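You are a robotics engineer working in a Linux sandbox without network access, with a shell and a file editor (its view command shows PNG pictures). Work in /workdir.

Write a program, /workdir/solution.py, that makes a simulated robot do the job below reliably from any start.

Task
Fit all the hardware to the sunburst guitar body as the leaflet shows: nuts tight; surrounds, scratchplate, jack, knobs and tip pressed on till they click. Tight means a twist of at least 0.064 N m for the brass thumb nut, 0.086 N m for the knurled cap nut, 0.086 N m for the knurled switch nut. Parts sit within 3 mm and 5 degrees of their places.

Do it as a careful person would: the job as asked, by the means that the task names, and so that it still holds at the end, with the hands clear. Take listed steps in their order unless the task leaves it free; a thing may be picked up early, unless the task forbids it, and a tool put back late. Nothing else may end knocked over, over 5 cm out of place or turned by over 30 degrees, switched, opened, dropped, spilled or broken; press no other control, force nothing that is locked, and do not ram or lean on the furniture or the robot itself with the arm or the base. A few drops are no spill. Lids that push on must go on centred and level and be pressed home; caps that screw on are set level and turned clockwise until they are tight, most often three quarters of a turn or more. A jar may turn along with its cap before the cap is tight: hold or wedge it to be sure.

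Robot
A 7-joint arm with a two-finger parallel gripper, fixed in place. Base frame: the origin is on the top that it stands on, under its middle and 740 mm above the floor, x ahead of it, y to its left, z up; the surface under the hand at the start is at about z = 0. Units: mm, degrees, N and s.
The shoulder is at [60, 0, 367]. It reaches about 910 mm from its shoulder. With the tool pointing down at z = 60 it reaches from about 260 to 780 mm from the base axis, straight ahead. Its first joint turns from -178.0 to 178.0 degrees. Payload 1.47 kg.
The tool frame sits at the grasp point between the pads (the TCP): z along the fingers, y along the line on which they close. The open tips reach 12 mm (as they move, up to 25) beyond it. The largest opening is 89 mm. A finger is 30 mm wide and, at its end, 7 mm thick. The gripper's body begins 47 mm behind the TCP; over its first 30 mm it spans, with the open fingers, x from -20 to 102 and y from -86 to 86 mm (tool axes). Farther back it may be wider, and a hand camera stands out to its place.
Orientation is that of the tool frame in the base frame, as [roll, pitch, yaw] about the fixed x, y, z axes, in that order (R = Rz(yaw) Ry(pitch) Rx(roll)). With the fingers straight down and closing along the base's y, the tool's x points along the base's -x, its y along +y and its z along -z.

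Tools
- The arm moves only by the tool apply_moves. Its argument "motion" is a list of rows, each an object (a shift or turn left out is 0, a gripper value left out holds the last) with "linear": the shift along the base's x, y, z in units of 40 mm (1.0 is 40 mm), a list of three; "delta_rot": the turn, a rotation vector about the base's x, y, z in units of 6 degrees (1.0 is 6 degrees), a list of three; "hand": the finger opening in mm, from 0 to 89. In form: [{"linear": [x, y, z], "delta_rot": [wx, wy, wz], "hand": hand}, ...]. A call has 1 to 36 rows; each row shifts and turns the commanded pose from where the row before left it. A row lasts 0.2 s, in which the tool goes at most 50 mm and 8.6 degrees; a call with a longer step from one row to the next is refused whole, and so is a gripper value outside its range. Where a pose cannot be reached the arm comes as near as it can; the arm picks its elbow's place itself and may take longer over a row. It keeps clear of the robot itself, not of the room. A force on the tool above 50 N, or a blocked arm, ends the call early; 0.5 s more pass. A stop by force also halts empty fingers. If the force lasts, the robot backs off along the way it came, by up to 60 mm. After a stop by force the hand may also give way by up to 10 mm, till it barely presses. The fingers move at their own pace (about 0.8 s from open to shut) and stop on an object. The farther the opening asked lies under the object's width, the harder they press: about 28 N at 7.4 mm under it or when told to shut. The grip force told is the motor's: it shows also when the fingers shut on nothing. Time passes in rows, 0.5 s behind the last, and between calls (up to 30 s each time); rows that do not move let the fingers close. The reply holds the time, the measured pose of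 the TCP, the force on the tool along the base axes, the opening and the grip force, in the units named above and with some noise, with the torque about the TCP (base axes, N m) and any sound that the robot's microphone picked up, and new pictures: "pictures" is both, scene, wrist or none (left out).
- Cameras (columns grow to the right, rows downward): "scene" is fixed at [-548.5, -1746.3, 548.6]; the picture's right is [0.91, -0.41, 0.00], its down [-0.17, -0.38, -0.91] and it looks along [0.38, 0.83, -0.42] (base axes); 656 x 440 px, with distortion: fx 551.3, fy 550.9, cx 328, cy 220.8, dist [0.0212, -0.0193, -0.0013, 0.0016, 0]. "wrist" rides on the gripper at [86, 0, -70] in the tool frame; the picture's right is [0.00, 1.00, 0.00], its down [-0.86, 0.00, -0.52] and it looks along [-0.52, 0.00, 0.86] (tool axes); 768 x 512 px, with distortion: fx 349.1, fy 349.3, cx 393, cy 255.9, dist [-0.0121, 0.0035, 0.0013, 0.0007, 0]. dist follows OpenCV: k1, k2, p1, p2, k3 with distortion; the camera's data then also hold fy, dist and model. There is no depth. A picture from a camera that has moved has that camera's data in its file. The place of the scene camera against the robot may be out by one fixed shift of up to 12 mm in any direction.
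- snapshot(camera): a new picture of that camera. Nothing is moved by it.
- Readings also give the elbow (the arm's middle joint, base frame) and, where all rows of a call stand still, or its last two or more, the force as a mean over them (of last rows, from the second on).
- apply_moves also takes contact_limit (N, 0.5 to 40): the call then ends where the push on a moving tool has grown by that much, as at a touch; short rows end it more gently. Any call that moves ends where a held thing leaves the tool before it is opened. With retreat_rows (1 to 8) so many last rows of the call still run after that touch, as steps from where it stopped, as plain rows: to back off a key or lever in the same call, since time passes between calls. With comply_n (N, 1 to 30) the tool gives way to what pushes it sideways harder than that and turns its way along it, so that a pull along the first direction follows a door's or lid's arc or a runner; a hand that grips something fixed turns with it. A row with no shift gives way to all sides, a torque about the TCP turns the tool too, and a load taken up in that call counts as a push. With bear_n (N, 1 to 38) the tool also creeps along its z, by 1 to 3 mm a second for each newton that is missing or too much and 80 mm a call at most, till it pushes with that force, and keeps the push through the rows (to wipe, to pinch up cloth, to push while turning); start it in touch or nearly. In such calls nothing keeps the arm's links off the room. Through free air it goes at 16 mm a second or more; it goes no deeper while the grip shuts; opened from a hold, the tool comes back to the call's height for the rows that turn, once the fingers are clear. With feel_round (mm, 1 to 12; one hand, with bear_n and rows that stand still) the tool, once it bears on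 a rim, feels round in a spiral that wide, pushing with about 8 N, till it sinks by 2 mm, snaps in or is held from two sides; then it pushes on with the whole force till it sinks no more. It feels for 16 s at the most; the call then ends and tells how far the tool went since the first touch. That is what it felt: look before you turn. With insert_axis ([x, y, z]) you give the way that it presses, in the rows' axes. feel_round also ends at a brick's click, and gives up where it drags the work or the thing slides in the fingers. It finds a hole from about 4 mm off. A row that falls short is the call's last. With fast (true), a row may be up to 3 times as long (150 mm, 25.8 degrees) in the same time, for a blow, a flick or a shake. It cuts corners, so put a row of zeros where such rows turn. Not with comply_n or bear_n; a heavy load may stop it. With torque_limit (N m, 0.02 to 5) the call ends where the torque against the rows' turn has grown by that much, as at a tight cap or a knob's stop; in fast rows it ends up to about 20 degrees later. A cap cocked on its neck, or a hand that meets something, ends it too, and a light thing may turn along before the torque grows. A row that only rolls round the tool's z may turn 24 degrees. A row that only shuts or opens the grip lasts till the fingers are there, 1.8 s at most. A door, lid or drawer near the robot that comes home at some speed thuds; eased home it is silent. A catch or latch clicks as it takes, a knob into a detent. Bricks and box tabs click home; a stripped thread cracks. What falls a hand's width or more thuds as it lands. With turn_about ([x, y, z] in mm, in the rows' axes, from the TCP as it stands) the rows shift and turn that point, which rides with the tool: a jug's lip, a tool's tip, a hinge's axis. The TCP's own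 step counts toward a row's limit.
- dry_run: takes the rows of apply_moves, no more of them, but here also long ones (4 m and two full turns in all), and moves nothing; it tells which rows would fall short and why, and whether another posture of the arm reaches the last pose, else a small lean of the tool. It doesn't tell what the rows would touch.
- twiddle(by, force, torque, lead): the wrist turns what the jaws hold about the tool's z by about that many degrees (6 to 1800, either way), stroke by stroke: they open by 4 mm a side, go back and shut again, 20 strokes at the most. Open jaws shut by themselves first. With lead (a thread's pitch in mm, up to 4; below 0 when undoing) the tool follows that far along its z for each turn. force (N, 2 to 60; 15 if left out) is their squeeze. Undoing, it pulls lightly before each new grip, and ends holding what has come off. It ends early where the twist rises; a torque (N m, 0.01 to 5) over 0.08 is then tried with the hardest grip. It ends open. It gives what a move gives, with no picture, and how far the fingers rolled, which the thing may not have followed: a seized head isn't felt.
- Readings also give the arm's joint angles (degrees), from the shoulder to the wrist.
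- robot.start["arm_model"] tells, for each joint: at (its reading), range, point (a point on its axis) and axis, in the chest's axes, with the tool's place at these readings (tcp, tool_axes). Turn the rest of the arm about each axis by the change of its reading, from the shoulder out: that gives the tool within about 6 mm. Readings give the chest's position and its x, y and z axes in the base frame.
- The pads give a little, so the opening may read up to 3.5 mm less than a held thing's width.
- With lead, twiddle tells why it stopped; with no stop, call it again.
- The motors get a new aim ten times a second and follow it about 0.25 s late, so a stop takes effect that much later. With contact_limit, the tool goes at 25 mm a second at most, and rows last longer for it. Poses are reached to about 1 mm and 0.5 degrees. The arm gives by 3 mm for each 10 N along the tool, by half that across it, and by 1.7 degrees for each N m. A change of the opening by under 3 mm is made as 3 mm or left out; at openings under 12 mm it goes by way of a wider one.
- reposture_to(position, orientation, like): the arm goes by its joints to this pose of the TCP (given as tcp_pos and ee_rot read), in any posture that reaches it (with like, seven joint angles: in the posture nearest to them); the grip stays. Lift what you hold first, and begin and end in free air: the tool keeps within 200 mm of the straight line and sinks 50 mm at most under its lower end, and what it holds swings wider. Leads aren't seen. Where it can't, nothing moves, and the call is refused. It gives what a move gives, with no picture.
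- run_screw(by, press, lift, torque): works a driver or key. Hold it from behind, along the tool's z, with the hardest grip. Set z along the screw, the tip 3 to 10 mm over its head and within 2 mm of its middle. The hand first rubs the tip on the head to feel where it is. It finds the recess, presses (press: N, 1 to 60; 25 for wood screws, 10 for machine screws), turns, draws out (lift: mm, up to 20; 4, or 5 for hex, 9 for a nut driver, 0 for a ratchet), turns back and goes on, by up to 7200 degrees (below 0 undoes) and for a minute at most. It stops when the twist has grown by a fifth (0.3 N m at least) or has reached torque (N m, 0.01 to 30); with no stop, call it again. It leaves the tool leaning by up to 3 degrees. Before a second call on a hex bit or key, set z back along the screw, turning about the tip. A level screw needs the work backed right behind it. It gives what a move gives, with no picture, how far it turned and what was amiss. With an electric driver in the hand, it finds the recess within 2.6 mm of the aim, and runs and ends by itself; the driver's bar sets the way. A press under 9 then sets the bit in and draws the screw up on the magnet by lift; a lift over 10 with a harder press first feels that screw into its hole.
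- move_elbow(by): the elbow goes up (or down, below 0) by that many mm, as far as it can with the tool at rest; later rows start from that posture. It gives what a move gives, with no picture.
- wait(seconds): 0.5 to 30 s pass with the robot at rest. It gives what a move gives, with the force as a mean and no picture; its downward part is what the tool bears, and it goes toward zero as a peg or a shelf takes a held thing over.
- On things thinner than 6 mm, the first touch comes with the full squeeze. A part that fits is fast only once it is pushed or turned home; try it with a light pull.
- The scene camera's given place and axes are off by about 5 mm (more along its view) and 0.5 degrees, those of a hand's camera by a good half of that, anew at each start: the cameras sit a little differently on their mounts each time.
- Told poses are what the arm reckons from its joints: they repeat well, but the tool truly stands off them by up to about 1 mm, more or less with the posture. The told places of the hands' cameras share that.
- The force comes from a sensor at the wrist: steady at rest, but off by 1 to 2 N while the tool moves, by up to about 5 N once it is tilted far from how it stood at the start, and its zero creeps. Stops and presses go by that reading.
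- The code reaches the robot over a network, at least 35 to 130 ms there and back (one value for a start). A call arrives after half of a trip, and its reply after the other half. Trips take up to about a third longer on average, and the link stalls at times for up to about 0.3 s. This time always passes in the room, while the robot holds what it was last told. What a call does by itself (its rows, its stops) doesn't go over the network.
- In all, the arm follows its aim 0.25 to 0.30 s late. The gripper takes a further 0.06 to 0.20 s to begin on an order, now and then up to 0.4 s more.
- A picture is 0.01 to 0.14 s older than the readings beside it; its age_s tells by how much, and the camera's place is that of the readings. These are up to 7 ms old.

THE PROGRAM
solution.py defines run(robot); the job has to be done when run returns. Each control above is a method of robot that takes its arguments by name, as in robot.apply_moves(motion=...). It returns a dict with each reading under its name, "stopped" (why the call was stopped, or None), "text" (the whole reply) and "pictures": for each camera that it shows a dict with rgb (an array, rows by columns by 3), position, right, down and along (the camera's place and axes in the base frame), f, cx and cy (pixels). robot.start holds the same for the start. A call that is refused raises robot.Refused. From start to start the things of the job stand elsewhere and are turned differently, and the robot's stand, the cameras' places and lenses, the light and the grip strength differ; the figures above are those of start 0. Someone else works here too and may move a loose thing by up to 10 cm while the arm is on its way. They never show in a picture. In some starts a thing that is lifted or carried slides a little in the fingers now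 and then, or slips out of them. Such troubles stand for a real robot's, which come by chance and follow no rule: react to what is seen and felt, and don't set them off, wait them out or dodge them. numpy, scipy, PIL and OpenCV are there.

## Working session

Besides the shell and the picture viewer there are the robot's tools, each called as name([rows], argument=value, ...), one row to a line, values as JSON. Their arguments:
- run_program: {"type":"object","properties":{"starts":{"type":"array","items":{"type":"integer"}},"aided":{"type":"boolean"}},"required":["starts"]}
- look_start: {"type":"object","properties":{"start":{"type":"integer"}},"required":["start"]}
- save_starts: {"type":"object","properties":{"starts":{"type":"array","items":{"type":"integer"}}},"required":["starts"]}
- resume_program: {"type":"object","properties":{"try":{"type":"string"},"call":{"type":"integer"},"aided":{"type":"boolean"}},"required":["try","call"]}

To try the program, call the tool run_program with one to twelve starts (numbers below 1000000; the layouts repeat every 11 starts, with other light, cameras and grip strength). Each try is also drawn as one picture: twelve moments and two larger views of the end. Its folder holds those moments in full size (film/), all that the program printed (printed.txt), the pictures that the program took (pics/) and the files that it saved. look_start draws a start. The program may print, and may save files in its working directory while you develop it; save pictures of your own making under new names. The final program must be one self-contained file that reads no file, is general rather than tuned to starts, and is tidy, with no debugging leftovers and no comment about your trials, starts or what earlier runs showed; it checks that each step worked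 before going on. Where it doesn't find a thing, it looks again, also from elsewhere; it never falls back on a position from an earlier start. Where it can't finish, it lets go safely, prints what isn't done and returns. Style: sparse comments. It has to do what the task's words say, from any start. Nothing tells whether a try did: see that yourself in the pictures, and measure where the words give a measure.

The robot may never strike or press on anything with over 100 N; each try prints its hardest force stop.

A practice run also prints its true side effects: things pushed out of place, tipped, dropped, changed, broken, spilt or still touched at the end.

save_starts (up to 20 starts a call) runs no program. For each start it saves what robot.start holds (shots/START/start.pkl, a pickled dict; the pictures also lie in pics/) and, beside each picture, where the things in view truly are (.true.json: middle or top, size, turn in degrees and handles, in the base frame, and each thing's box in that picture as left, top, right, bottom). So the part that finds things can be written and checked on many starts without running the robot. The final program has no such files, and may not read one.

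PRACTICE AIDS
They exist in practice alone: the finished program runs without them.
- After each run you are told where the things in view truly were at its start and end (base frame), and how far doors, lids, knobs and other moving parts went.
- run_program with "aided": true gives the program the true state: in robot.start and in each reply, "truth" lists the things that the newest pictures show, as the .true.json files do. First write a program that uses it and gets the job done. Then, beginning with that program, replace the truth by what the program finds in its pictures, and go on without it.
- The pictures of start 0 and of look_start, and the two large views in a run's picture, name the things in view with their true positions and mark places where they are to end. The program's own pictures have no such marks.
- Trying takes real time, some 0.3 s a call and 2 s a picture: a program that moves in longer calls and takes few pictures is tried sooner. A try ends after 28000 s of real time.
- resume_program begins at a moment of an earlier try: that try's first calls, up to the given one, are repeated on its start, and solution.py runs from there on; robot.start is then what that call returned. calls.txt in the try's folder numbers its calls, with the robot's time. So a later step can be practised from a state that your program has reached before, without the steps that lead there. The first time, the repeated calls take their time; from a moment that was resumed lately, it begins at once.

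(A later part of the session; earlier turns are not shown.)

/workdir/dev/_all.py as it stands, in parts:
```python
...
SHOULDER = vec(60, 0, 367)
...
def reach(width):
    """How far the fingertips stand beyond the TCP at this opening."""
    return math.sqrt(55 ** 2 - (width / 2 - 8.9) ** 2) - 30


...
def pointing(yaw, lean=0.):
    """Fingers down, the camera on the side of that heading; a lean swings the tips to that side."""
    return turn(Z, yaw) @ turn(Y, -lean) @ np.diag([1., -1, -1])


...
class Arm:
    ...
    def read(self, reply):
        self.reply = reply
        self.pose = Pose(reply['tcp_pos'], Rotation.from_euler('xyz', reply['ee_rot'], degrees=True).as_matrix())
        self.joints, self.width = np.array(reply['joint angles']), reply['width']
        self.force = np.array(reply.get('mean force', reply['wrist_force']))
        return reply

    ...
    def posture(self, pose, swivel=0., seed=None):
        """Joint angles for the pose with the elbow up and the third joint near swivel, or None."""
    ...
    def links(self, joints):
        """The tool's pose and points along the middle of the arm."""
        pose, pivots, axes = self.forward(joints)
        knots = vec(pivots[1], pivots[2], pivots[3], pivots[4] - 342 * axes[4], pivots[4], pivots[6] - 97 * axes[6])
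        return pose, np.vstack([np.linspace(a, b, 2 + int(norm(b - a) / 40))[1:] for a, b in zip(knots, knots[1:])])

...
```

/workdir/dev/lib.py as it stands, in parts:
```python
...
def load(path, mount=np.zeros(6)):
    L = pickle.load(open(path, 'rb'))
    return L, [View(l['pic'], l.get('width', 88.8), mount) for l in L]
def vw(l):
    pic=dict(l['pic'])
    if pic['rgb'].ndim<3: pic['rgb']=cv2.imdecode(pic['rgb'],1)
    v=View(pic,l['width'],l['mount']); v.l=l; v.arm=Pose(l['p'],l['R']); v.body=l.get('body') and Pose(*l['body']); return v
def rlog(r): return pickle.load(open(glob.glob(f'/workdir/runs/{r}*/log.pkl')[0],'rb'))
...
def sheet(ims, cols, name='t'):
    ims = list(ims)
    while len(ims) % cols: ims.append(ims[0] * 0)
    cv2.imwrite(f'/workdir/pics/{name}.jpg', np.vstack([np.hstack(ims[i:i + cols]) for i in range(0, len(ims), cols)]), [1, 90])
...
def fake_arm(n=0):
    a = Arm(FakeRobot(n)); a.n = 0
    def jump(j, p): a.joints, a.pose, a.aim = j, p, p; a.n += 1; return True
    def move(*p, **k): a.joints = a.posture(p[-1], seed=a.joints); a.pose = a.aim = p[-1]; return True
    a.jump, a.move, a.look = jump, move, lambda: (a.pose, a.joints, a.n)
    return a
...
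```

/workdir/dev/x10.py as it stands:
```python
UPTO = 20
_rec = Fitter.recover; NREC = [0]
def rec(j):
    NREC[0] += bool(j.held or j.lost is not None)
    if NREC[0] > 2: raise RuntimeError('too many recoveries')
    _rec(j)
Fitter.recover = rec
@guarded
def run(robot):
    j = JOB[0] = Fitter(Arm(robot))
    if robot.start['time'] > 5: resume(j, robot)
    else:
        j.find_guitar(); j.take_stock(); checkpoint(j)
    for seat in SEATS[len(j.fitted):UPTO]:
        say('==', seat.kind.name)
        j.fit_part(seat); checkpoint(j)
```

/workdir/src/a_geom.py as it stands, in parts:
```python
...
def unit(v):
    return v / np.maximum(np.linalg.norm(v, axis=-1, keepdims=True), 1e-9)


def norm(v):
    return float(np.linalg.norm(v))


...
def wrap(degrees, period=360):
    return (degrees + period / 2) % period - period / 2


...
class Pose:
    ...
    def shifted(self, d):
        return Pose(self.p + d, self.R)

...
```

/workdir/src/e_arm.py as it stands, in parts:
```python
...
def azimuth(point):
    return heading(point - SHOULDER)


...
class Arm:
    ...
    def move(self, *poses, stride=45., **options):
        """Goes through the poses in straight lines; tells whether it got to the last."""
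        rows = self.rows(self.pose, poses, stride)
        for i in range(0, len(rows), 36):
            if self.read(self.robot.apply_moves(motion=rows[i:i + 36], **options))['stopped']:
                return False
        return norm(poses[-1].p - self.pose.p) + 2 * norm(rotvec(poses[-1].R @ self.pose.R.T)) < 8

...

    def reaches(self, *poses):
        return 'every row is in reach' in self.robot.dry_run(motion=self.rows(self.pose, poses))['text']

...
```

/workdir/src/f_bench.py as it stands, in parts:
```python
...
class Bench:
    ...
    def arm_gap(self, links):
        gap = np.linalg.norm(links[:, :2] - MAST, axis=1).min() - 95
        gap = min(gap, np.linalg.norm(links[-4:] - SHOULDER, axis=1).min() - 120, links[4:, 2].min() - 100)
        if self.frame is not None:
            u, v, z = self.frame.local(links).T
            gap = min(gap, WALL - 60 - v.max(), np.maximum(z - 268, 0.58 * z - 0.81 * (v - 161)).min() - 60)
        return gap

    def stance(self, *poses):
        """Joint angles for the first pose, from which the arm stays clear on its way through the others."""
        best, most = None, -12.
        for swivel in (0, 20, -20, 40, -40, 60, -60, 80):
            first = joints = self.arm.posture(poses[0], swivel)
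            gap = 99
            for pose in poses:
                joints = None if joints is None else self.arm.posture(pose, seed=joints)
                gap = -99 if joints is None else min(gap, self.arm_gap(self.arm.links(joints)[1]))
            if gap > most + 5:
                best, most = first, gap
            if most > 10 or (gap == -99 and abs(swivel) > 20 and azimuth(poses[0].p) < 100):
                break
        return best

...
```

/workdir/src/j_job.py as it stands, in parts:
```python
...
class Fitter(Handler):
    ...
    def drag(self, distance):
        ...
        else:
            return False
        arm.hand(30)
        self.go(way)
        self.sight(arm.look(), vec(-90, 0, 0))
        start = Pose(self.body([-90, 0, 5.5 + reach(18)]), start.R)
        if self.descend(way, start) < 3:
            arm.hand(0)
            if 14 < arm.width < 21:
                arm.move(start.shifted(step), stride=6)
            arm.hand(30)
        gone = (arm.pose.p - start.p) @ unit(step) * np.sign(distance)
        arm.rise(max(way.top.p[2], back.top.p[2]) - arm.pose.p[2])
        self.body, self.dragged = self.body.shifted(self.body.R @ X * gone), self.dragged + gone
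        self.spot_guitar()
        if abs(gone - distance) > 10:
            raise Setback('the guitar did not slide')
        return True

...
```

```bash
cd /workdir; awk '/## == jack/,/look_about v82/' runs/026_start0/raw.txt | grep -v ' repos ' | cut -c1-210 | head -130
```

```text
## == jack
246 t1343 apply 1  89.0  -> [90.9 -0.6 78.9] [179.9   0.    0.5] F [0.3 0.6 0. ] Mz 0.03 w 88.8  
249 t1347 apply 1   {'pictures': 'wrist'} -> [359.6   2.   47.9] [-179.8   -1.1 -101. ] F [0.3 0.9 0.3] Mz 0.02 w 88.8  
251 t1350 apply 1   {'pictures': 'wrist'} -> [359.8  -0.3  48. ] [179.8  -1.1 -40.9] F [0.4 1.  0.3] Mz 0.02 w 88.8  
253 t1353 apply 1   {'pictures': 'wrist'} -> [361.9  -0.4  47.7] [179.9  -1.   18.8] F [0.1 0.7 0. ] Mz 0.01 w 88.8  
##   inspect v55 jack [360.4   1.8  21. ] t0 s0.42 [true-est [ 0.6 -0.9  0. ] t0]
254 t1358 apply 1  34.4  -> [361.9  -0.4  47.6] [179.9  -1.   18.8] F [ 0.2  0.5 -0.1] Mz 0.01 w 34.4  
256 t1360 apply 1   {'pictures': 'wrist'} -> [361.4   1.3  55.7] [179.9  -0.1 -14.9] F [0.2 0.8 0. ] Mz 0.02 w 34.4  
257 t1363 apply 10 [ -0.2   0.1 -46.3]  {'contact_limit': 6.0} -> [361.7   1.8   9.5] [179.9  -0.1 -14.9] F [0.  0.7 0.2] Mz 0.02 w 34.4  
258 t1365 apply 5 [-0.7  0.4 -9.1]  {'contact_limit': 4.0} -> [361.5   1.3   0.3] [179.9   0.  -15.4] F [0.  0.9 0. ] Mz 0.02 w 34.4  
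259 t1366 apply 1  0.0  -> [361.5   1.3   0.3] [179.9   0.  -15.4] F [-0.1  1.1  0.3] Mz 0.01 w 25.6  
260 t1369 apply 12 [ 0.   0.  55.1]  {'contact_limit': 8} -> [360.9   0.8  55.7] [179.9   0.  -15.4] F [ 0.2  0.7 -0.2] Mz 0.02 w 25.6  
##   take jack lean 0>0 roll 26 bite 6.2 w25.6 miss [-0.2  0.  -0.1]
263 t1374 apply 1   {'pictures': 'wrist'} -> [-158.2  -51.8   96.9] [180.    0.2  45. ] F [ 0.   0.7 -0.1] Mz 0.02 w 25.6  
##   aim v57 held [-1.1  0.2 35.1] t0.2 s0.38  body [-0.2 -0. ] 0.15 s0.51
264 t1377 apply 4 [  1.2  -0.2 -45.8]   -> [-158.2  -51.    51.6] [-179.8   -0.1   45.4] F [-0.2  0.8 -0.1] Mz 0.01 w 25.6  
265 t1378 apply 1   {'pictures': 'wrist'} -> [-158.2  -51.    51.6] [-179.8   -0.1   45.4] F [-0.1  0.9 -0.1] Mz 0.01 w 25.6  
##   aim v58 held [-0.8  0.1 35.4] t0.2 s0.38  body [-0.1  0.1] 0.12 s0.45
266 t1379 apply 2 [ -0.4   0.3 -11.2]   -> [-158.9  -52.2   40.1] [179.7  -0.2  45.4] F [ 0.6  1.1 -0.1] Mz 0.02 w 25.6  
267 t1380 apply 7 [  0.7  -0.3 -13.2]  {'contact_limit': 4} -> [-158.8  -51.8   33.8] [-179.8    0.    45. ] F [-1.   0.8  0.2] Mz 0.02 w 25.6 stopped in row 5: CONTACT 
268 t1388 apply 3   {'bear_n': 8, 'feel_round': 4} -> [-158.3  -51.9   26.6] [-179.3    0.5   45.6] F [-0.9  0.8  0.2] Mz -0.01 w 25.6 the tool went since the first touch: [0.4, -0.1, -4.7] ; stopped in row 3: 
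##   insert off [ 0.3 -0.4  5.7] F[-1.6 -0.6  7.3] clicked False
269 t1390 apply 1  34.4  -> [-158.4  -51.8   26.6] [-179.3    0.5   45.6] F [-0.1  0.6  0. ] Mz 0.03 w 34.4  
270 t1393 apply 15 [ 0.   0.  70.3]  {'contact_limit': 8} -> [-158.3  -52.3   97.1] [-179.3    0.5   45.6] F [0.  0.8 0. ] Mz 0.01 w 34.4  
271 t1395 apply 1  0.0  -> [-158.4  -52.2   97.1] [-179.3    0.5   45.6] F [0.1 1.  0.3] Mz 0.01 w 0.0  
273 t1398 apply 9 [  0.   -0.2 -40.1]  {'contact_limit': 6} -> [-158.1  -52.2   46.1] [-179.9    0.1   60.4] F [0.3 0.7 0.1] Mz 0.02 w 0.0  
274 t1400 apply 9 [  0.2  -0.1 -17.3]  {'contact_limit': 4} -> [-158.   -52.4   37.9] [-179.9    0.1   60.4] F [0.1 0.7 0.7] Mz 0.02 w 0.0 stopped in row 6: CONTACT 
275 t1404 apply 17 [  0.   0. -20.]  {'contact_limit': np.float64(37.3)} -> [-158.4  -53.1   33.5] [179.6   0.1  60.4] F [-1.2  0.5  2.2] Mz 0.02 w 0.0 heard: snap ; stopped in row 16: CONTACT 
##   push True F[-1.2  0.5  2.2] tip h 9.2
276 t1407 apply 11 [ 0.   0.  53.3]  {'contact_limit': 8} -> [-158.1  -51.9   85.5] [179.6   0.   60.4] F [0.1 0.9 0.2] Mz 0.01 w 0.0  
277 t1408 apply 1   {'pictures': 'wrist'} -> [-158.3  -51.7   85.7] [179.6   0.   60.4] F [0.2 0.9 0.1] Mz 0.02 w 0.0  
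##   gap v59 0.9 
## CK n=11 t=1407.9 call=277
## == battery
278 t1414 apply 1  30.0  -> [-158.   -51.6   85.7] [179.6   0.   60.4] F [0.2 0.8 0. ] Mz 0.02 w 30.0  
280 t1416 apply 1   {'pictures': 'wrist'} -> [-89.8  -0.1  85.3] [180.    0.    0.1] F [0.2 0.9 0.3] Mz 0.02 w 30.0  
281 t1419 apply 10 [ -0.4  -0.1 -45.8]  {'contact_limit': 6.0} -> [-90.4   0.6  40.1] [-180.     0.     0.7] F [0.  1.1 0.1] Mz 0.02 w 30.0  
282 t1421 apply 5 [-0.6 -0.4 -9.6]  {'contact_limit': 4.0} -> [-89.7  -0.   30.5] [180.    0.    0.1] F [0.3 0.7 0.1] Mz 0.02 w 30.0  
283 t1422 apply 1  0.0  -> [-89.8  -0.2  30.3] [180.    0.    0.2] F [0.  1.7 0.1] Mz 0.04 w 18.0  
284 t1425 apply 12 [-0.1 70.2  0.2]   -> [-147.8   -0.8   28.5] [178.7   0.6  -0.5] F [ -0.8 -19.5   6. ] Mz 0.15 w 18.0  
285 t1427 apply 1  30.0  -> [-147.6   -0.7   28.4] [178.8   0.5  -0.5] F [0.1 0.8 0.2] Mz 0.03 w 30.4  
286 t1428 apply 3 [ 0.   0.  57.1]   -> [-160.1    0.    87.4] [-179.9   -0.1   -0.1] F [0.  0.7 0.1] Mz 0.01 w 30.4  
287 t1429 apply 1  89.0  -> [-102.5    0.2   87.2] [-179.9    0.    -0.1] F [-0.1  0.8 -0.1] Mz 0.02 w 88.8  
289 t1432 apply 1   {'pictures': 'wrist'} -> [-17.2  17.9 159.5] [-180.   -11.2   -9.4] F [0.2 0.8 0.2] Mz 0.0 w 88.8  
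291 t1436 apply 1   {'pictures': 'wrist'} -> [-38.2   2.8 159. ] [-179.9  -11.1   80.4] F [-0.1  0.5  0.2] Mz 0.01 w 88.8  
##   spot_guitar [-57.8  -2.3  45. ] -0.6
##   !! drag t1436 v62: the guitar did not slide
292 t1442 apply 1  89.0  -> [-38.3   3.9 159. ] [-179.9  -11.1   80.4] F [0.  0.6 0.1] Mz 0.01 w 88.8  
296 t1450 apply 1   {'pictures': 'wrist'} -> [416.5 198.4  34.9] [179.9  -1.2 -87.6] F [0.2 0.8 0. ] Mz 0.01 w 88.8  
298 t1453 apply 1   {'pictures': 'wrist'} -> [417.7 197.5  34.6] [179.8  -1.1 -27.6] F [0.1 0.5 0. ] Mz 0.02 w 88.8  
300 t1456 apply 1   {'pictures': 'wrist'} -> [419.4 197.6  34.2] [179.8  -1.1  32.6] F [0.  0.8 0. ] Mz 0.01 w 88.8  
##   inspect v65 battery [362.5 191.4   8.5] t0 s0.44 [true-est [-1.2  0.5  0.5] t0]
301 t1459 apply 1  35.0  -> [419.4 197.7  34.2] [179.8  -1.1  32.6] F [-0.1  0.9  0. ] Mz 0.0 w 35.2  
303 t1463 apply 1   {'pictures': 'wrist'} -> [416.4 198.7  45.6] [-179.9    0.   -97.8] F [0.1 0.7 0.1] Mz 0.01 w 35.2  
304 t1466 apply 10 [  0.5  -0.4 -45.8]  {'contact_limit': 6.0} -> [416.8 199.2  -0.4] [-179.9    0.   -97.8] F [0.  0.8 0. ] Mz 0.03 w 35.2  
305 t1468 apply 5 [ 0.   0.1 -8.8]  {'contact_limit': 4.0} -> [417.1 199.3  -9.5] [179.7   0.2 -97.3] F [0.1 0.9 0. ] Mz 0.02 w 35.2  
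306 t1469 apply 1  0.0  -> [417.1 199.3  -9.2] [179.7   0.2 -97.3] F [0.1 0.7 0.2] Mz 0.02 w 26.0  
307 t1472 apply 12 [ 0.  0. 55.]  {'contact_limit': 8} -> [416.3 199.1  45.5] [179.7   0.2 -97.3] F [ 0.1  0.8 -0.7] Mz 0.02 w 26.0  
##   take battery lean 0>0 roll -71 bite 5.0 w26.0 miss [-0.4  0.  -0.3]
310 t1478 apply 1   {'pictures': 'wrist'} -> [ 78.  -69.   96.3] [179.9   0.1  89.3] F [ 0.4  0.8 -0.7] Mz 0.01 w 26.0  
##   aim v67 held [-0.3  0.2 35.8] t0.1 s0.50 [true-est [ 1.7 -0.7 -0. ] t0] body [-58.3  -2. ] -0.50 s0.47
311 t1479 apply 4 [  0.2   0.7 -44.5]   -> [ 77.5 -69.   51.4] [-180.     0.1   89.7] F [ 0.   0.5 -0.2] Mz 0.02 w 26.0  
312 t1480 apply 1   {'pictures': 'wrist'} -> [ 77.5 -69.1  51.5] [-179.9    0.1   89.7] F [ 0.1  0.6 -0.2] Mz 0.02 w 26.0  
##   aim v68 held [-0.1  0.5 35.8] t0.1 s0.58 [true-est [ 1.7 -0.3 -0.2] t0] body [-58.1  -1.8] -0.42 s0.41
313 t1481 apply 2 [ -0.1  -0.5 -10.7]   -> [ 77.4 -69.7  49.3] [-180.     0.1   89.7] F [-0.2  1.2 -0.6] Mz 0.01 w 26.0 stops so far: 1 ; stopped in row 2: the arm was blocked (arm near the robot's body); the c
314 t1482 apply 12 [  0.1  -0.4 -23. ]  {'contact_limit': 4} -> [ 77.4 -69.9  44.2] [-179.9    0.1   89.7] F [ 0.1  0.9 -0.6] Mz 0.01 w 26.0 stops so far: 2 ; stopped in row 5: the arm was blocked (arm near the
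315 t1483 apply 3   {'bear_n': 8, 'feel_round': 4} -> [ 77.4 -69.9  44.2] [-179.9    0.1   89.8] F [ 0.1  1.1 -0.5] Mz 0.01 w 26.0 stops so far: 3 ; stopped in row 2: the arm was blocked (arm near the robot's b
316 t1486 apply 11 [ 0.   0.  52.1]  {'contact_limit': 8} -> [ 77.5 -70.4  95.9] [-179.9    0.1   89.7] F [ 0.1  0.9 -0.6] Mz 0.02 w 26.0 stops so far: 3 
317 t1487 apply 1   {'pictures': 'wrist'} -> [ 77.5 -70.3  95.8] [-179.9    0.1   89.7] F [ 0.2  0.9 -0.7] Mz 0.02 w 26.0 stops so far: 3 
##   aim v69 held [-0.   0.2 36.2] t0.4 s0.58 [true-est [ 1.4 -0.1  0.9] t0] body [-58.5  -2.2] -0.51 s0.49
318 t1489 apply 4 [  0.6   0.3 -43.6]   -> [ 77.6 -68.8  52.5] [179.8   0.4  89.7] F [-0.1  0.7 -0.3] Mz 0.02 w 26.0 stops so far: 3 
319 t1490 apply 1   {'pictures': 'wrist'} -> [ 77.6 -68.7  52.1] [179.8   0.4  89.7] F [-0.1  0.7 -0.3] Mz 0.02 w 26.0 stops so far: 3 
##   aim v70 held [-0.1  0.6 36. ] t0.2 s0.57 [true-est [ 1.5 -0.7  0.4] t0] body [-58.1  -1.6] -0.47 s0.43
320 t1492 apply 2 [ -0.2  -0.4 -11.1]   -> [ 78.8 -71.8  40.1] [-179.6    0.6   89.8] F [-0.3  0.8 -0.5] Mz 0.02 w 26.0 stops so far: 3 
321 t1492 apply 7 [  2.3   1.2 -13.6]  {'contact_limit': 4} -> [ 78.5 -71.3  40.4] [-179.7    0.5   89.7] F [ 0.   0.9 -0.3] Mz 0.03 w 26.0 stops so far: 4 ; stopped in row 2: the arm was blocked (arm near the 
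322 t1494 apply 3   {'bear_n': 8, 'feel_round': 4} -> [ 78.5 -71.   39.6] [-179.7    0.6   89.6] F [ 0.2  0.5 -0.3] Mz 0.02 w 26.0 stops so far: 5 ; stopped in row 3: the arm was blocked (arm near the robot's b
323 t1497 apply 12 [ 0.   0.  56.7]  {'contact_limit': 8} -> [ 77.3 -69.9  96.3] [-179.7    0.5   89.7] F [ 0.   0.9 -0.5] Mz 0.03 w 26.0 stops so far: 5 
324 t1498 apply 1   {'pictures': 'wrist'} -> [ 77.4 -69.9  96.4] [-179.7    0.5   89.7] F [ 0.   1.  -0.7] Mz 0.03 w 26.0 stops so far: 5 
##   aim v71 held [ 0.   0.5 36.4] t0.4 s0.61 [true-est [ 1.4 -0.7  0.5] t1] body [-58.5  -2. ] -0.46 s0.48
325 t1500 apply 4 [  0.1   0.2 -44. ]   -> [ 77.5 -68.9  52.9] [179.9   0.8  89.7] F [ 0.2  0.8 -0.2] Mz 0.02 w 26.0 stops so far: 5 
326 t1501 apply 1   {'pictures': 'wrist'} -> [ 77.5 -69.3  52.6] [179.9   0.8  89.7] F [ 0.1  0.9 -0.3] Mz 0.02 w 26.0 stops so far: 5 
##   aim v72 held [-0.2  0.4 36.3] t0.2 s0.52 [true-est [ 1.3 -0.2  0.2] t1] body [-57.9  -2. ] -0.43 s0.40
327 t1502 apply 2 [ -0.1  -0.5 -11.3]   -> [ 77.2 -69.8  48.3] [179.9   0.8  89.8] F [-0.1  0.8 -0.2] Mz 0.02 w 26.0 stops so far: 6 ; stopped in row 2: the arm was blocked (arm near the robot's body); the comm
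328 t1504 apply 11 [  0.4  -0.2 -21.5]  {'contact_limit': 4} -> [ 75.1 -64.9  37.6] [179.5   0.6  89.6] F [ 0.3  0.8 -0.4] Mz 0.01 w 26.0 stops so far: 7 ; stopped in row 8: the arm was blocked (arm near the ro
329 t1505 apply 3   {'bear_n': 8, 'feel_round': 4} -> [ 74.6 -64.8  37.8] [179.5   0.6  89.6] F [ 0.1  1.  -0.4] Mz 0.01 w 26.0 stops so far: 8 ; stopped in row 2: the arm was blocked (arm near the robot's body
330 t1508 apply 12 [ 0.   0.  58.5]  {'contact_limit': 8} -> [ 74.9 -65.5  96.3] [179.5   0.6  89.6] F [ 0.1  0.8 -0.5] Mz 0.01 w 26.0 stops so far: 8 
##   !! insert t1508 v72: the battery does not go onto its seat
333 t1516 apply 10 [  0.2   0.5 -45.8]  {'contact_limit': 5} -> [-130.5 -247.8   -0.2] [-179.9    0.8  175.2] F [-0.1  1.2 -0.6] Mz 0.01 w 26.0 stops so far: 8 
334 t1518 apply 6 [ -0.3  -0.7 -11.5]  {'contact_limit': 3} -> [-130.  -248.7   -9.3] [-180.     0.7  175.4] F [-0.1  0.9  0.2] Mz 0.01 w 26.0 stops so far: 8 ; stopped in row 6: CONTACT 
335 t1519 apply 1  44.0  -> [-130.  -248.7   -9.3] [-180.     0.7  175.4] F [0.  0.9 0.1] Mz 0.01 w 44.0 stops so far: 8 
336 t1522 apply 12 [ 0.   0.  55.6]  {'contact_limit': 8} -> [-129.7 -249.1   46.4] [-180.     0.7  175.4] F [ 0.   0.8 -0.3] Mz 0.01 w 44.0 stops so far: 8 
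##   lay [-190.2 -250.5    7.9] t0
337 t1524 apply 1  89.0  -> [-130.4 -248.7   46.2] [-180.     0.7  175.4] F [0.2 0.9 0.1] Mz 0.01 w 88.8 stops so far: 8 
339 t1528 apply 1   {'pictures': 'wrist'} -> [-129.1 -250.9   33.9] [179.8  -1.   40.3] F [ 0.   1.1 -0.3] Mz 0.02 w 88.8 stops so far: 8 
341 t1531 apply 1   {'pictures': 'wrist'} -> [-128.1 -249.9   33.7] [-179.9   -1.    85.4] F [0.3 1.  0.1] Mz 0.01 w 88.8 stops so far: 8 
343 t1533 apply 1   {'pictures': 'wrist'} -> [-129.1 -248.3   33.7] [-179.9   -1.1  130.2] F [-0.2  0.8  0.2] Mz 0.02 w 88.8 stops so far: 8 
##   inspect v75 battery [-189.5 -250.4    8.5] t0 s0.48 [true-est [0.2 1.1 0.5] t0]
344 t1535 apply 1  35.0  -> [-129.1 -248.3   33.7] [-179.9   -1.1  130.2] F [-0.2  0.6  0.2] Mz 0.01 w 34.8 stops so far: 8 
346 t1540 apply 1   {'pictures': 'wrist'} -> [-130.1 -248.3   45.2] [180.    0.   -3.9] F [-0.2  0.8  0.1] Mz 0.01 w 34.8 stops so far: 8 
347 t1542 apply 10 [  0.7  -0.1 -45.4]  {'contact_limit': 6.0} -> [-129.1 -246.8    0.6] [179.9   0.   -4.6] F [-0.4  1.2 -0.2] Mz 0.01 w 34.8 stops so far: 8 
348 t1544 apply 5 [-0.8  0.9 -9.8]  {'contact_limit': 4.0} -> [-130.8 -247.9   -9.4] [179.9   0.1  -4.9] F [-0.2  0.9  0. ] Mz 0.03 w 34.8 stops so far: 8 
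349 t1545 apply 1  0.0  -> [-130.8 -247.9   -9.3] [179.9   0.   -4.9] F [-0.4  1.1  0.2] Mz 0.03 w 26.0 stops so far: 8 
350 t1548 apply 12 [ 0.   0.  55.1]  {'contact_limit': 8} -> [-130.3 -247.9   46. ] [179.9   0.   -4.9] F [-0.2  1.3 -0.4] Mz 0.02 w 26.0 stops so far: 8 
##   take battery lean 0>0 roll -89 bite 5.0 w26.0 miss [ 0.3  0.  -0.2]
353 t1555 apply 1   {'pictures': 'wrist'} -> [ 78.1 -69.2  96.3] [-180.    -0.1  -90.2] F [ 0.2  1.  -0.9] Mz 0.02 w 26.0 stops so far: 8 
##   aim v77 held [-0.6 -0.1 35.8] t0.4 s0.47 [true-est [1.4 0.1 0. ] t0] body [-58.3  -2. ] -0.42 s0.56
354 t1556 apply 4 [  0.1  -0.3 -44.5]   -> [ 78.9 -68.8  51.5] [-180.     0.4  -90.7] F [-0.1  1.1 -0.3] Mz 0.02 w 26.0 stops so far: 8 
355 t1557 apply 1   {'pictures': 'wrist'} -> [ 79.  -68.9  51.6] [-180.     0.4  -90.7] F [ 0.   0.9 -0.4] Mz 0.02 w 26.0 stops so far: 8 
##   aim v78 held [-0.8 -0.7 36.1] t0.1 s0.57 [true-est [ 2.4 -0.9 -0. ] t0] body [-58.3  -2. ] -0.47 s0.49
356 t1558 apply 2 [ -1.   -0.1 -10.5]   -> [ 78.7 -70.2  40.8] [-180.     0.4  -90.2] F [-0.2  0.9 -0.5] Mz 0.0 w 26.0 stops so far: 8 
357 t1560 apply 8 [  0.4  -0.4 -14.2]  {'contact_limit': 4} -> [ 78.  -67.   35.8] [-179.7    0.4  -90.3] F [-0.1  0.8 -0.4] Mz 0.01 w 26.0 stops so far: 8 ; stopped in row 6: CONTACT 
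358 t1561 apply 3   {'bear_n': 8, 'feel_round': 4} -> [ 77.  -66.9  34.4] [-179.8    0.2  -90. ] F [-1.3  2.1  2.9] Mz 0.05 w 26.0 the tool went since the first touch: [-1.3, -0.1, -0.5] ; stops so far: 9 ; sto
359 t1562 apply 13 [ 0.   0.  61.9]  {'contact_limit': 8} -> [ 77.4 -66.6  34.5] [-179.8    0.3  -90.1] F [ 0.   1.  -0.4] Mz 0.01 w 26.0 stops so far: 9 ; stopped in row 1: CONTACT 
360 t1563 apply 1  30.0  -> [ 76.8 -65.1  34.7] [-179.8    0.3  -90.1] F [-0.3  0.7 -0.2] Mz 0.01 w 30.0 stops so far: 9 
361 t1566 apply 13 [ 0.   0.  61.6]  {'contact_limit': 25} -> [ 76.8 -66.   95.3] [-179.7    0.3  -90.1] F [-0.3  0.7 -0.3] Mz 0.02 w 30.0 stops so far: 9 
##   !! leave t1566 v78: the battery is stuck
362 t1568 apply 1  89.0  -> [ 76.8 -65.8  95.1] [-179.8    0.3  -90.1] F [-0.2  0.8  0. ] Mz 0.02 w 88.8 stops so far: 9 
364 t1571 apply 1   {'pictures': 'wrist'} -> [ 90.5 -57.9 114. ] [-179.9  -11.1  -64. ] F [-0.2  1.1 -0.3] Mz 0.0 w 88.8 stops so far: 9 
366 t1574 apply 1   {'pictures': 'wrist'} -> [ 77.6 -19.9 108.1] [-180.    -1.    -3.6] F [-0.1  0.8 -0.3] Mz 0.02 w 88.8 stops so far: 9 
368 t1577 apply 1   {'pictures': 'wrist'} -> [ 37.  -41.1 108. ] [179.8  -1.5  56. ] F [ 0.   0.7 -0.3] Mz 0.01 w 88.8 stops so far: 9 
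370 t1580 apply 1   {'pictures': 'wrist'} -> [ 58.5 -73.4 114.3] [179.9 -11.2 116.1] F [-0.3  0.6  0.1] Mz 0.01 w 88.8 stops so far: 9 
##   look_about v82 [ 16.  -68.4   0. ] missing ['battery']
```

```bash
cd /workdir; grep -E '^(30[89]|35[12]|279|33[12]) ' runs/026_start0/raw.txt | cut -c1-260; grep -E '^(313|314|320|328|357|358|359) ' runs/026_start0/raw.txt | cut -c90-520; sed -n '1,3p' runs/026_start0/calls.txt | cut -c1-200; python3 - <<'E'
import pickle
r=pickle.load(open('/workdir/dev/reach.pkl','rb')); print(type(r), len(r)); print(r[:3] if isinstance(r,list) else list(r.items())[:3])
E
```

```text
279 t1415 repos 0    -> [-89.5   0.1  85.3] [-179.9    0.     0. ] F [0.  0.7 0. ] Mz 0.02 w 30.0  [ 41   1  -4 155   0  24  37]
308 t1474 repos 0    -> [179.5 117.9 155.2] [-180.     0.    -0.7] F [-0.9  0.9 -0.3] Mz 0.01 w 26.0  [ -5  -3   5 144   0  39   0]
309 t1477 repos 0    -> [ 78.1 -69.3  96.2] [179.9   0.1  89.3] F [ 0.3  0.8 -0.6] Mz 0.01 w 26.0  [  2 -28  34 176  31  32 -83]
331 t1510 repos 0    -> [-145.7  -53.9  155.1] [180.   -0.1  55.9] F [ 0.   1.  -0.5] Mz 0.01 w 26.0 stops so far: 8 [ 52  -3   3 144   0  39  -1]
332 t1513 repos 0    -> [-129.3 -248.3   46.1] [179.9   0.4 175.2] F [ 0.2  1.1 -0.6] Mz 0.02 w 26.0 stops so far: 8 [ 76   5   8 162  -5  13 -86]
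351 t1551 repos 0    -> [-144.8  -52.5  155.2] [-179.9   -0.1   55.4] F [ 0.   0.7 -0.5] Mz 0.02 w 26.0 stops so far: 8 [ 66  -3 -11 144  -1  39   1]
352 t1554 repos 0    -> [ 78.8 -69.3  96.2] [180.   -0.1 -90.4] F [ 0.1  1.2 -0.6] Mz 0.02 w 26.0 stops so far: 8 [  2 -28  34 176  31  32  96]
-0.2  1.2 -0.6] Mz 0.01 w 26.0 stops so far: 1 ; stopped in row 2: the arm was blocked (arm near the robot's body); the commanded pose is now the measured one 
.9    0.1   89.7] F [ 0.1  0.9 -0.6] Mz 0.01 w 26.0 stops so far: 2 ; stopped in row 5: the arm was blocked (arm near the robot's body); the commanded pose is now the measured one 
-0.3  0.8 -0.5] Mz 0.02 w 26.0 stops so far: 3 
5   0.6  89.6] F [ 0.3  0.8 -0.4] Mz 0.01 w 26.0 stops so far: 7 ; stopped in row 8: the arm was blocked (arm near the robot's body); the commanded pose is now the measured one 
7    0.4  -90.3] F [-0.1  0.8 -0.4] Mz 0.01 w 26.0 stops so far: 8 ; stopped in row 6: CONTACT 
 -90. ] F [-1.3  2.1  2.9] Mz 0.05 w 26.0 the tool went since the first touch: [-1.3, -0.1, -0.5] ; stops so far: 9 ; stopped in row 3: the arm was blocked (arm near the robot's body); the commanded pose is now the measured one 
   0.3  -90.1] F [ 0.   1.  -0.4] Mz 0.01 w 26.0 stops so far: 9 ; stopped in row 1: CONTACT 
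1 1.6 s apply_moves
2 4.8 s reposture_to
3 6.5 s reposture_to
<class 'list'> 437
[{'az': -113.77079428191416, 'z': np.int64(170), 'yaw': -150.64692297194853, 'lean': np.int64(-12), 'w': 25.0, 'text': "would fall short: row 2 (row 2: the arm would meet the robot's body; short by 90.0 mm and 0.0 degrees; no clear posture reaches the last pose from here)", 'q': array([-103.1,  -17.3,    2.8,  134.3,    0.9,   63. ,   -0.8]), 'r': 150.0, 'why': 'the arm w', 'pose': (array([  -0.46182842, -137.27478758,  170.        ]), array([[-0.85256866, -0.4901901 ,  0.18121906],
       [-0.47947827,  0.87161555,  0.10191625],
       [-0.20791169,  0.        , -0.9781476 ]])), 'qq': None}, {'az': -96.8009267269846, 'z': np.int64(28), 'yaw': -31.080547375940057, 'lean': np.int64(-12), 'w': 89.0, 'text': "would fall short: row 2 (row 2: the arm would meet the robot's body; short by 143.0 mm and 0.0 degrees; no clear posture reaches the last pose from here)", 'q': array([-103.1,  -17.3,    2.8,  134.3,    0.9,   63. ,   -0.8]), 'r': 203.0, 'why': 'the arm w', 'pose': (array([  35.96073412, -201.57160935,   28.        ]), array([[ 0.83772708, -0.51624259, -0.17806439],
       [-0.50496145, -0.8564424 ,  0.10733287],
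       [-0.20791169,  0.        , -0.9781476 ]])), 'qq': array([-84.61465129,  18.49209304, -17.52855958, 164.89285148,
       -75.63026232,   5.99418197,   5.35578273])}, {'az': -86.94782728636696, 'z': np.int64(170), 'yaw': -90.40250187760697, 'lean': np.int64(-25), 'w': 25.0, 'text': 'would fall short: row 2 (row 2: joint 4 at its end (1 is at the shoulder); short by 23.0 mm and 0.0 degrees; no clear posture reaches the last pose from here)', 'q': array([-103.1,  -17.3,    2.8,  134.3,    0.9,   63. ,   -0.8]), 'r': 83.0, 'why': 'joint 4 a', 'pose': (array([ 64.41935759, -82.88226154, 170.        ]), array([[-0.00636674, -0.99997532,  0.00296886],
       [-0.90628542,  0.00702493,  0.42260783],
       [-0.42261826,  0.        , -0.90630779]])), 'qq': None}]
```

```bash
cd /workdir; cat > /tmp/a.py <<'E'
exec(open('dev/lib.py').read())
L=rlog('026')
a=fake_arm(0)
for i in (67,68,70,72,77,78):
    l=L[i]; pose,links=a.links(l['q']); print(i,l['q'],l['p'], 'd(shoulder)',np.linalg.norm(links[-6:]-SHOULDER,axis=1).round(0), 'r', np.linalg.norm((links[-6:]-SHOULDER)[:,:2],axis=1).round(0), links[-6:,2].round(0))
ims=[cv2.resize(vw(L[i]).rgb[:,:,::-1],(576,384)) for i in (59,68,78,80)]
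sheet(ims,2)
E
python3 /tmp/a.py; ls runs/026_start0 runs/026_start0/film | head -40
```

```text
67 [  2.2 -28.5  34.3 176.3  30.6  31.5 -82.9] [263.5  98.5 141.3] d(shoulder) [161. 150. 150. 158. 192. 227.] r [108. 123. 140. 157. 191. 226.] [485. 453. 421. 388. 388. 389.]
68 [ -2.6  -9.5  38.3 176.3  27.4  12.7 -81.2] [263.8  99.3  96.5] d(shoulder) [161. 150. 150. 158. 193. 228.] r [134. 142. 149. 156. 191. 227.] [455. 418. 381. 343. 343. 343.]
70 [ -1.9  -9.8  37.8 176.5  26.4  12.6 -80.1] [264.   99.4  97.1] d(shoulder) [160. 149. 149. 157. 192. 228.] r [133. 141. 148. 155. 190. 226.] [455. 418. 381. 344. 344. 344.]
72 [ -2.1  -9.9  37.8 176.4  24.7  13.  -78.6] [263.7  99.5  97.6] d(shoulder) [160. 150. 149. 158. 193. 229.] r [134. 141. 148. 156. 191. 228.] [455. 418. 381. 344. 344. 344.]
77 [  1.9 -28.3  34.5 176.2  30.8  31.5  96.3] [263.8  98.3 141.3] d(shoulder) [161. 151. 150. 159. 192. 228.] r [109. 124. 140. 157. 191. 227.] [485. 453. 421. 388. 388. 388.]
78 [ -2.3  -9.6  38.  176.4  29.7  12.5  96.9] [264.2  97.8  96.6] d(shoulder) [160. 150. 149. 158. 192. 227.] r [134. 141. 148. 156. 190. 226.] [455. 418. 381. 344. 344. 344.]
runs/026_start0:
calls.txt
ck.pkl
film
film.png
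log.pkl
out.txt
pics
printed.txt
raw.txt
solution.py

runs/026_start0/film:
00_620s.png
01_725s.png
02_810s.png
03_960s.png
04_1129s.png
05_1255s.png
06_1467s.png
07_1628s.png
08_1903s.png
09_2245s.png
10_2492s.png
11_2908s.png
```

View /workdir/pics/t.jpg

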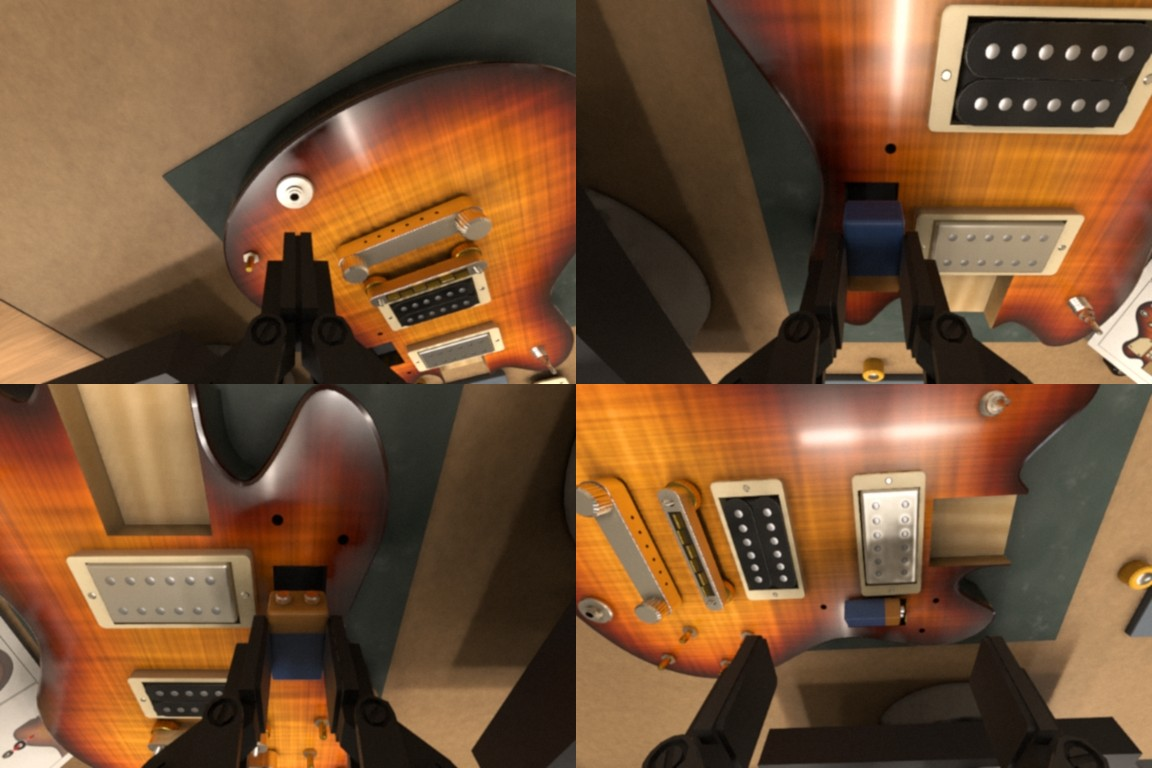

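```bash
cd /workdir; cat > /tmp/a.py <<'E'
exec(open('dev/lib.py').read())
a=fake_arm(0); print(a.limits.T)
for z in (25,45,70,95,120,150,190):
    row=[]
    for lim in (176,172,168):
        for r in range(150,300,2):
            q=a.posture(Pose((60+r*.9,r*.436,z),pointing(26)))
            if q is not None and q[3]<=lim: row.append(r); break
    print(z,row)
R=pickle.load(open('dev/reach.pkl','rb'))
for r in sorted(R,key=lambda r:r['z']):
    if abs(r['lean'])<1 and 'meet' in r['text'] and r['qq'] is not None and r['z']>50 and r['r']>170: print(round(r['az']),r['z'],round(wrap(r['yaw']-r['az'])),r['w'],r['r'],r['qq'].round(0))
E
python3 /tmp/a.py | head -50
```

```text
[[-175. -116. -175.   -3. -175.  -95. -175.]
 [ 175.  118.  175.  181.  175.  178.  175.]]
25 [206, 230, 254]
45 [218, 240, 264]
70 [228, 250, 272]
95 [234, 256, 276]
120 [236, 258, 278]
150 [234, 254, 276]
190 [220, 244, 266]
-63 70 -114 89.0 212.0 [-63.   1.   0. 179.   0.   0. 114.]
52 70 -8 89.0 215.0 [ 52.   1.   0. 178.   0.   0.   8.]
58 70 50 25.0 265.0 [ 58.   7.   0. 169.   0.   4. -50.]
53 70 38 25.0 233.0 [ 53.   3.   0. 175.   0.   2. -38.]
62 70 7 25.0 244.0 [ 62.   4.   0. 173.   0.   3.  -7.]
73 70 74 25.0 288.0 [ 73.   9.   0. 165.   0.   6. -74.]
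56 70 73 25.0 235.0 [ 56.   4.   0. 175.   0.   2. -73.]
76 70 68 25.0 283.0 [ 76.   8.   0. 166.   0.   6. -68.]
63 70 62 25.0 283.0 [ 63.   8.   0. 166.   0.   6. -62.]
79 70 25 25.0 250.0 [ 79.   5.   0. 172.   0.   3. -25.]
104 70 0 89.0 253.0 [104.   5.   0. 171.   0.   3.   0.]
86 70 11 25.0 239.0 [ 86.   4.   0. 174.   0.   2. -11.]
95 70 52 25.0 277.0 [ 95.   8.   0. 167.   0.   5. -52.]
84 70 42 25.0 265.0 [ 84.   7.   0. 169.   0.   4. -42.]
82 70 -21 25.0 259.0 [ 82.   6.   0. 170.   0.   4.  21.]
94 70 -105 89.0 280.0 [ 94.   8.   0. 166.   0.   6. 105.]
90 70 -28 25.0 257.0 [ 90.   6.   0. 171.   0.   4.  28.]
98 70 -91 25.0 283.0 [ 98.   8.  -0. 166.   0.   6.  91.]
115 70 99 25.0 303.0 [115.  10.  -0. 162.   0.   8. -99.]
105 70 97 89.0 288.0 [105.   9.   0. 165.   0.   6. -97.]
96 70 -93 25.0 282.0 [ 96.   8.  -0. 166.   0.   6.  93.]
115 70 -98 89.0 327.0 [115.  13.  -0. 157.   0.  10.  98.]
118 70 -64 89.0 339.0 [118.  14.  -0. 155.   0.  11.  64.]
102 70 41 25.0 280.0 [102.   8.   0. 166.   0.   6. -41.]
54 110 10 25.0 227.0 [ 54. -14.   0. 178.   0.  16. -10.]
59 110 31 25.0 254.0 [ 59.  -8.   0. 172.   0.  16. -31.]
78 110 33 89.0 256.0 [ 78.  -8.  -0. 172.   0.  16. -33.]
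80 110 -93 25.0 276.0 [ 80.  -5.  -0. 168.   0.  16.  93.]
62 110 18 25.0 254.0 [ 62.  -8.  -0. 172.   0.  16. -18.]
81 110 59 25.0 271.0 [ 81.  -5.  -0. 169.   0.  16. -59.]
59 110 7 25.0 245.0 [ 59. -10.  -0. 174.   0.  16.  -7.]
83 110 3 25.0 238.0 [ 83. -11.  -0. 175.   0.  16.  -3.]
88 110 20 25.0 248.0 [ 88.  -9.  -0. 174.   0.  16. -20.]
98 110 8 25.0 248.0 [ 98.  -9.  -0. 174.   0.  16.  -8.]
88 110 -63 25.0 271.0 [ 88.  -5.  -0. 169.   0.  16.  63.]
89 110 -84 25.0 271.0 [ 89.  -5.  -0. 169.   0.  16.  84.]
104 110 80 89.0 279.0 [104.  -4.  -0. 168.   0.  16. -80.]
102 110 76 25.0 276.0 [102.  -5.  -0. 168.   0.  16. -76.]
117 110 102 89.0 347.0 [ 117.    6.   -0.  154.    0.   20. -103.]
116 110 87 25.0 338.0 [116.   5.  -0. 156.   0.  19. -87.]
109 110 48 25.0 286.0 [109.  -3.  -0. 166.   0.  17. -48.]
```

```bash
cd /workdir
python3 - <<'E'
import re
p='src/f_bench.py'; s=open(p).read()
s=s.replace("""                gap = -99 if joints is None else min(gap, self.arm_gap(self.arm.links(joints)[1]))
""","""                gap = -99 if joints is None or joints[3] > 175 else min(gap, self.arm_gap(self.arm.links(joints)[1]))
""")
s=s.replace("if most > 10 or (gap == -99 and abs(swivel) > 20 and azimuth(poses[0].p) < 100):","if most > 10 or (best is None and swivel == -20 and gap == -99 and azimuth(poses[0].p) < 100):")
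open(p,'w').write(s)
p='src/j_job.py'; s=open(p).read()
s=s.replace("""            if 14 < arm.width < 21:
                arm.move(start.shifted(step), stride=6)
""","""            if 14 < arm.width < 21:
                arm.haul(step)
""")
open(p,'w').write(s)
p='src/e_arm.py'; s=open(p).read()
s=s.replace("""    def reaches(self""","""    def haul(self, step):
        \"\"\"Shifts the tool against a load, under which it lags behind its aim, and ends relaxed.\"\"\"
        start, sent, way = self.pose.p, 0., unit(step)
        for _ in range(3):
            rest = min((start + step - self.pose.p) @ way, norm(step) + 25 - sent)
            if rest > 2:
                self.move(self.pose.shifted(way * rest), stride=6)
                sent += rest
                if self.reply['stopped']:
                    return
        self.move(self.pose.shifted(self.pose.p - start - way * sent), stride=6)

    def reaches(self""")
open(p,'w').write(s)
E
cat dev/t_room.py; (OMP_NUM_THREADS=1 timeout 550 python3 dev/t_room.py 0 1 2 3 4 5 > /tmp/r1.txt 2>&1 &  OMP_NUM_THREADS=1 timeout 550 python3 dev/t_room.py 6 7 8 9 10 > /tmp/r2.txt 2>&1; wait); cat /tmp/r1.txt /tmp/r2.txt
```

```text
exec(open('/workdir/dev/lib.py').read())
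import sys
cv2.setNumThreads(1)
for s in map(int,sys.argv[1:]):
    b=fake_bench(s,Fitter); o=[]; t0=time.time()
    b.go=lambda w:0; b.sight=lambda *a:0; b.spot_guitar=lambda:0; b.shift=lambda *p:(o.append('SHIFT '+p[0].kind.name),b.loose.remove(p[0]))
    def hand(w): b.arm.width=max(w,18)
    b.arm.hand=hand
    def desc(w,g): b.arm.pose=g; return 0
    def mv(*p,**k): b.arm.pose=p[-1]
    b.descend=desc; b.arm.move=mv
    for seat in SEATS:
        d=b.dragged
        try: b.make_room(seat)
        except Setback as e: o.append(str(e))
        if d!=b.dragged: o.append(f'{seat.kind.name} {b.dragged:.0f}')
        b.loose=[p for p in b.loose if p not in [p for p in b.loose if p.kind is seat.kind][:1]]; b.fitted.append(seat)
    print(s,f'{time.time()-t0:.0f}s',' | '.join(o),flush=True)
0 6s battery -110 | gold knob 0
1 14s surround -70 | jack 0 | battery -170 | gold knob -50
2 2s 
3 8s surround 30 | battery -160 | gold knob 0
4 8s SHIFT surround | nickel pickup -80 | jack 0 | battery -160 | gold knob 0
5 5s battery -110 | gold knob -0
6 4s battery -110 | gold knob 0
7 5s battery -60 | black knob 0
8 5s battery -110 | gold knob -0
9 8s SHIFT surround | SHIFT nickel pickup | nickel pickup -80 | jack 0 | battery -160 | gold knob 0
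10 8s surround -30 | jack -0 | battery -110 | gold knob 0
```

```bash
cd /workdir; grep -n " 1407.9 s" runs/026_start0/calls.txt; python3 dev/build.py dev/x10.py; cat dev/build.py
```

```text
486:486 1407.9 s apply_moves
"usage: build.py [exp.py]  -> solution.py = src/* (+ dev hooks + experiment)"
import glob, sys
s = ''.join(open(f).read() for f in sorted(glob.glob('/workdir/src/*.py')))
if len(sys.argv) > 1:
    s += open('/workdir/dev/hooks.py').read()
    for f in sys.argv[1:]:
        if f != '-': s += '\n' + open(f).read()
open('/workdir/solution.py', 'w').write(s); compile(s, 's', 'exec')
```

resume_program(try="026_start0", call=486, aided=true)

```text
start 0: the program ran to its end; ended at 2381 s after 422 calls; force stops 1, the hardest at 95 N; side effects: none; picture: runs/027_start0/film.png
truly, at the start (base frame, mm): guitar bridge middle [36.0, -245.0, 7.0], turned 120.0 degrees; guitar tailpiece middle [370.0, -140.0, 7.0], turned -91.0 degrees; nickel humbucker middle [291.0, 432.0, 13.0], turned 80.0 degrees; blue block battery middle [528.0, -243.0, 9.0], turned 82.0 degrees; black switch washer middle [313.0, -304.0, 18.0], turned -90.0 degrees; brass thumb nut middle [283.0, -239.0, 13.0], turned -81.0 degrees; knurled cap nut middle [261.0, -200.0, 23.0], turned -90.0 degrees; brass thumb nut middle [210.0, -280.0, 13.0], turned -93.0 degrees; knurled cap nut middle [246.0, -272.0, 16.0], turned -85.0 degrees; cream pickup surround middle [470.0, 500.0, 4.0], turned 28.0 degrees; cream scratchplate middle [451.0, -272.0, 7.0], turned 104.0 degrees; knurled switch nut middle [330.0, -199.0, 17.0], turned -86.0 degrees; amber switch tip middle [524.0, -305.0, 6.0], turned -138.0 degrees; gold volume knob middle [459.0, -293.0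, 21.0], turned 173.0 degrees; gold volume knob middle [265.0, -151.0, 8.0], turned 129.0 degrees; black tone knob middle [552.0, -139.0, 8.0], turned -115.0 degrees
truly, at the end (base frame, mm): guitar bridge middle [330.0, 161.0, 61.0], turned -90.0 degrees; guitar tailpiece middle [330.0, 206.0, 55.0], turned -90.0 degrees; nickel humbucker middle [331.0, 28.0, 42.0], turned 91.0 degrees; black humbucker middle [331.0, 118.0, 42.0], turned -90.0 degrees; black switch washer middle [410.0, -31.0, 46.0], turned -30.0 degrees; brass thumb nut middle [367.0, 161.0, 51.0], turned -62.0 degrees; knurled cap nut middle [289.0, 207.0, 67.0], turned -2.0 degrees; brass thumb nut middle [293.0, 161.0, 51.0], turned 31.0 degrees; knurled cap nut middle [371.0, 207.0, 67.0], turned 17.0 degrees; cream pickup surround middle [330.0, 117.0, 49.0], turned -90.0 degrees; cream pickup surround middle [331.0, 27.0, 49.0], turned -89.0 degrees; cream scratchplate middle [257.0, 35.0, 45.0], turned -90.0 degrees; knurled switch nut middle [409.0, -31.0, 51.0], turned 20.0 degrees; amber switch tip middle [410.0, -31.0, 71.0], turned -106.0 degrees; gold volume knob middle [250.0, 204.0, 56.0], turned -41.0 degrees; gold volume knob middle [242.0, 154.0, 56.0], turned -106.0 degrees
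CRASH 1860, in g
    try: r = f(j, *a, **k)
             ~^^^^^^^^^^^^
  File "solution.py", line 1708, in mount
    raise GiveUp(f'the {seat.kind.name} is not fast')
<run_path>.GiveUp: the tip is not fast
```

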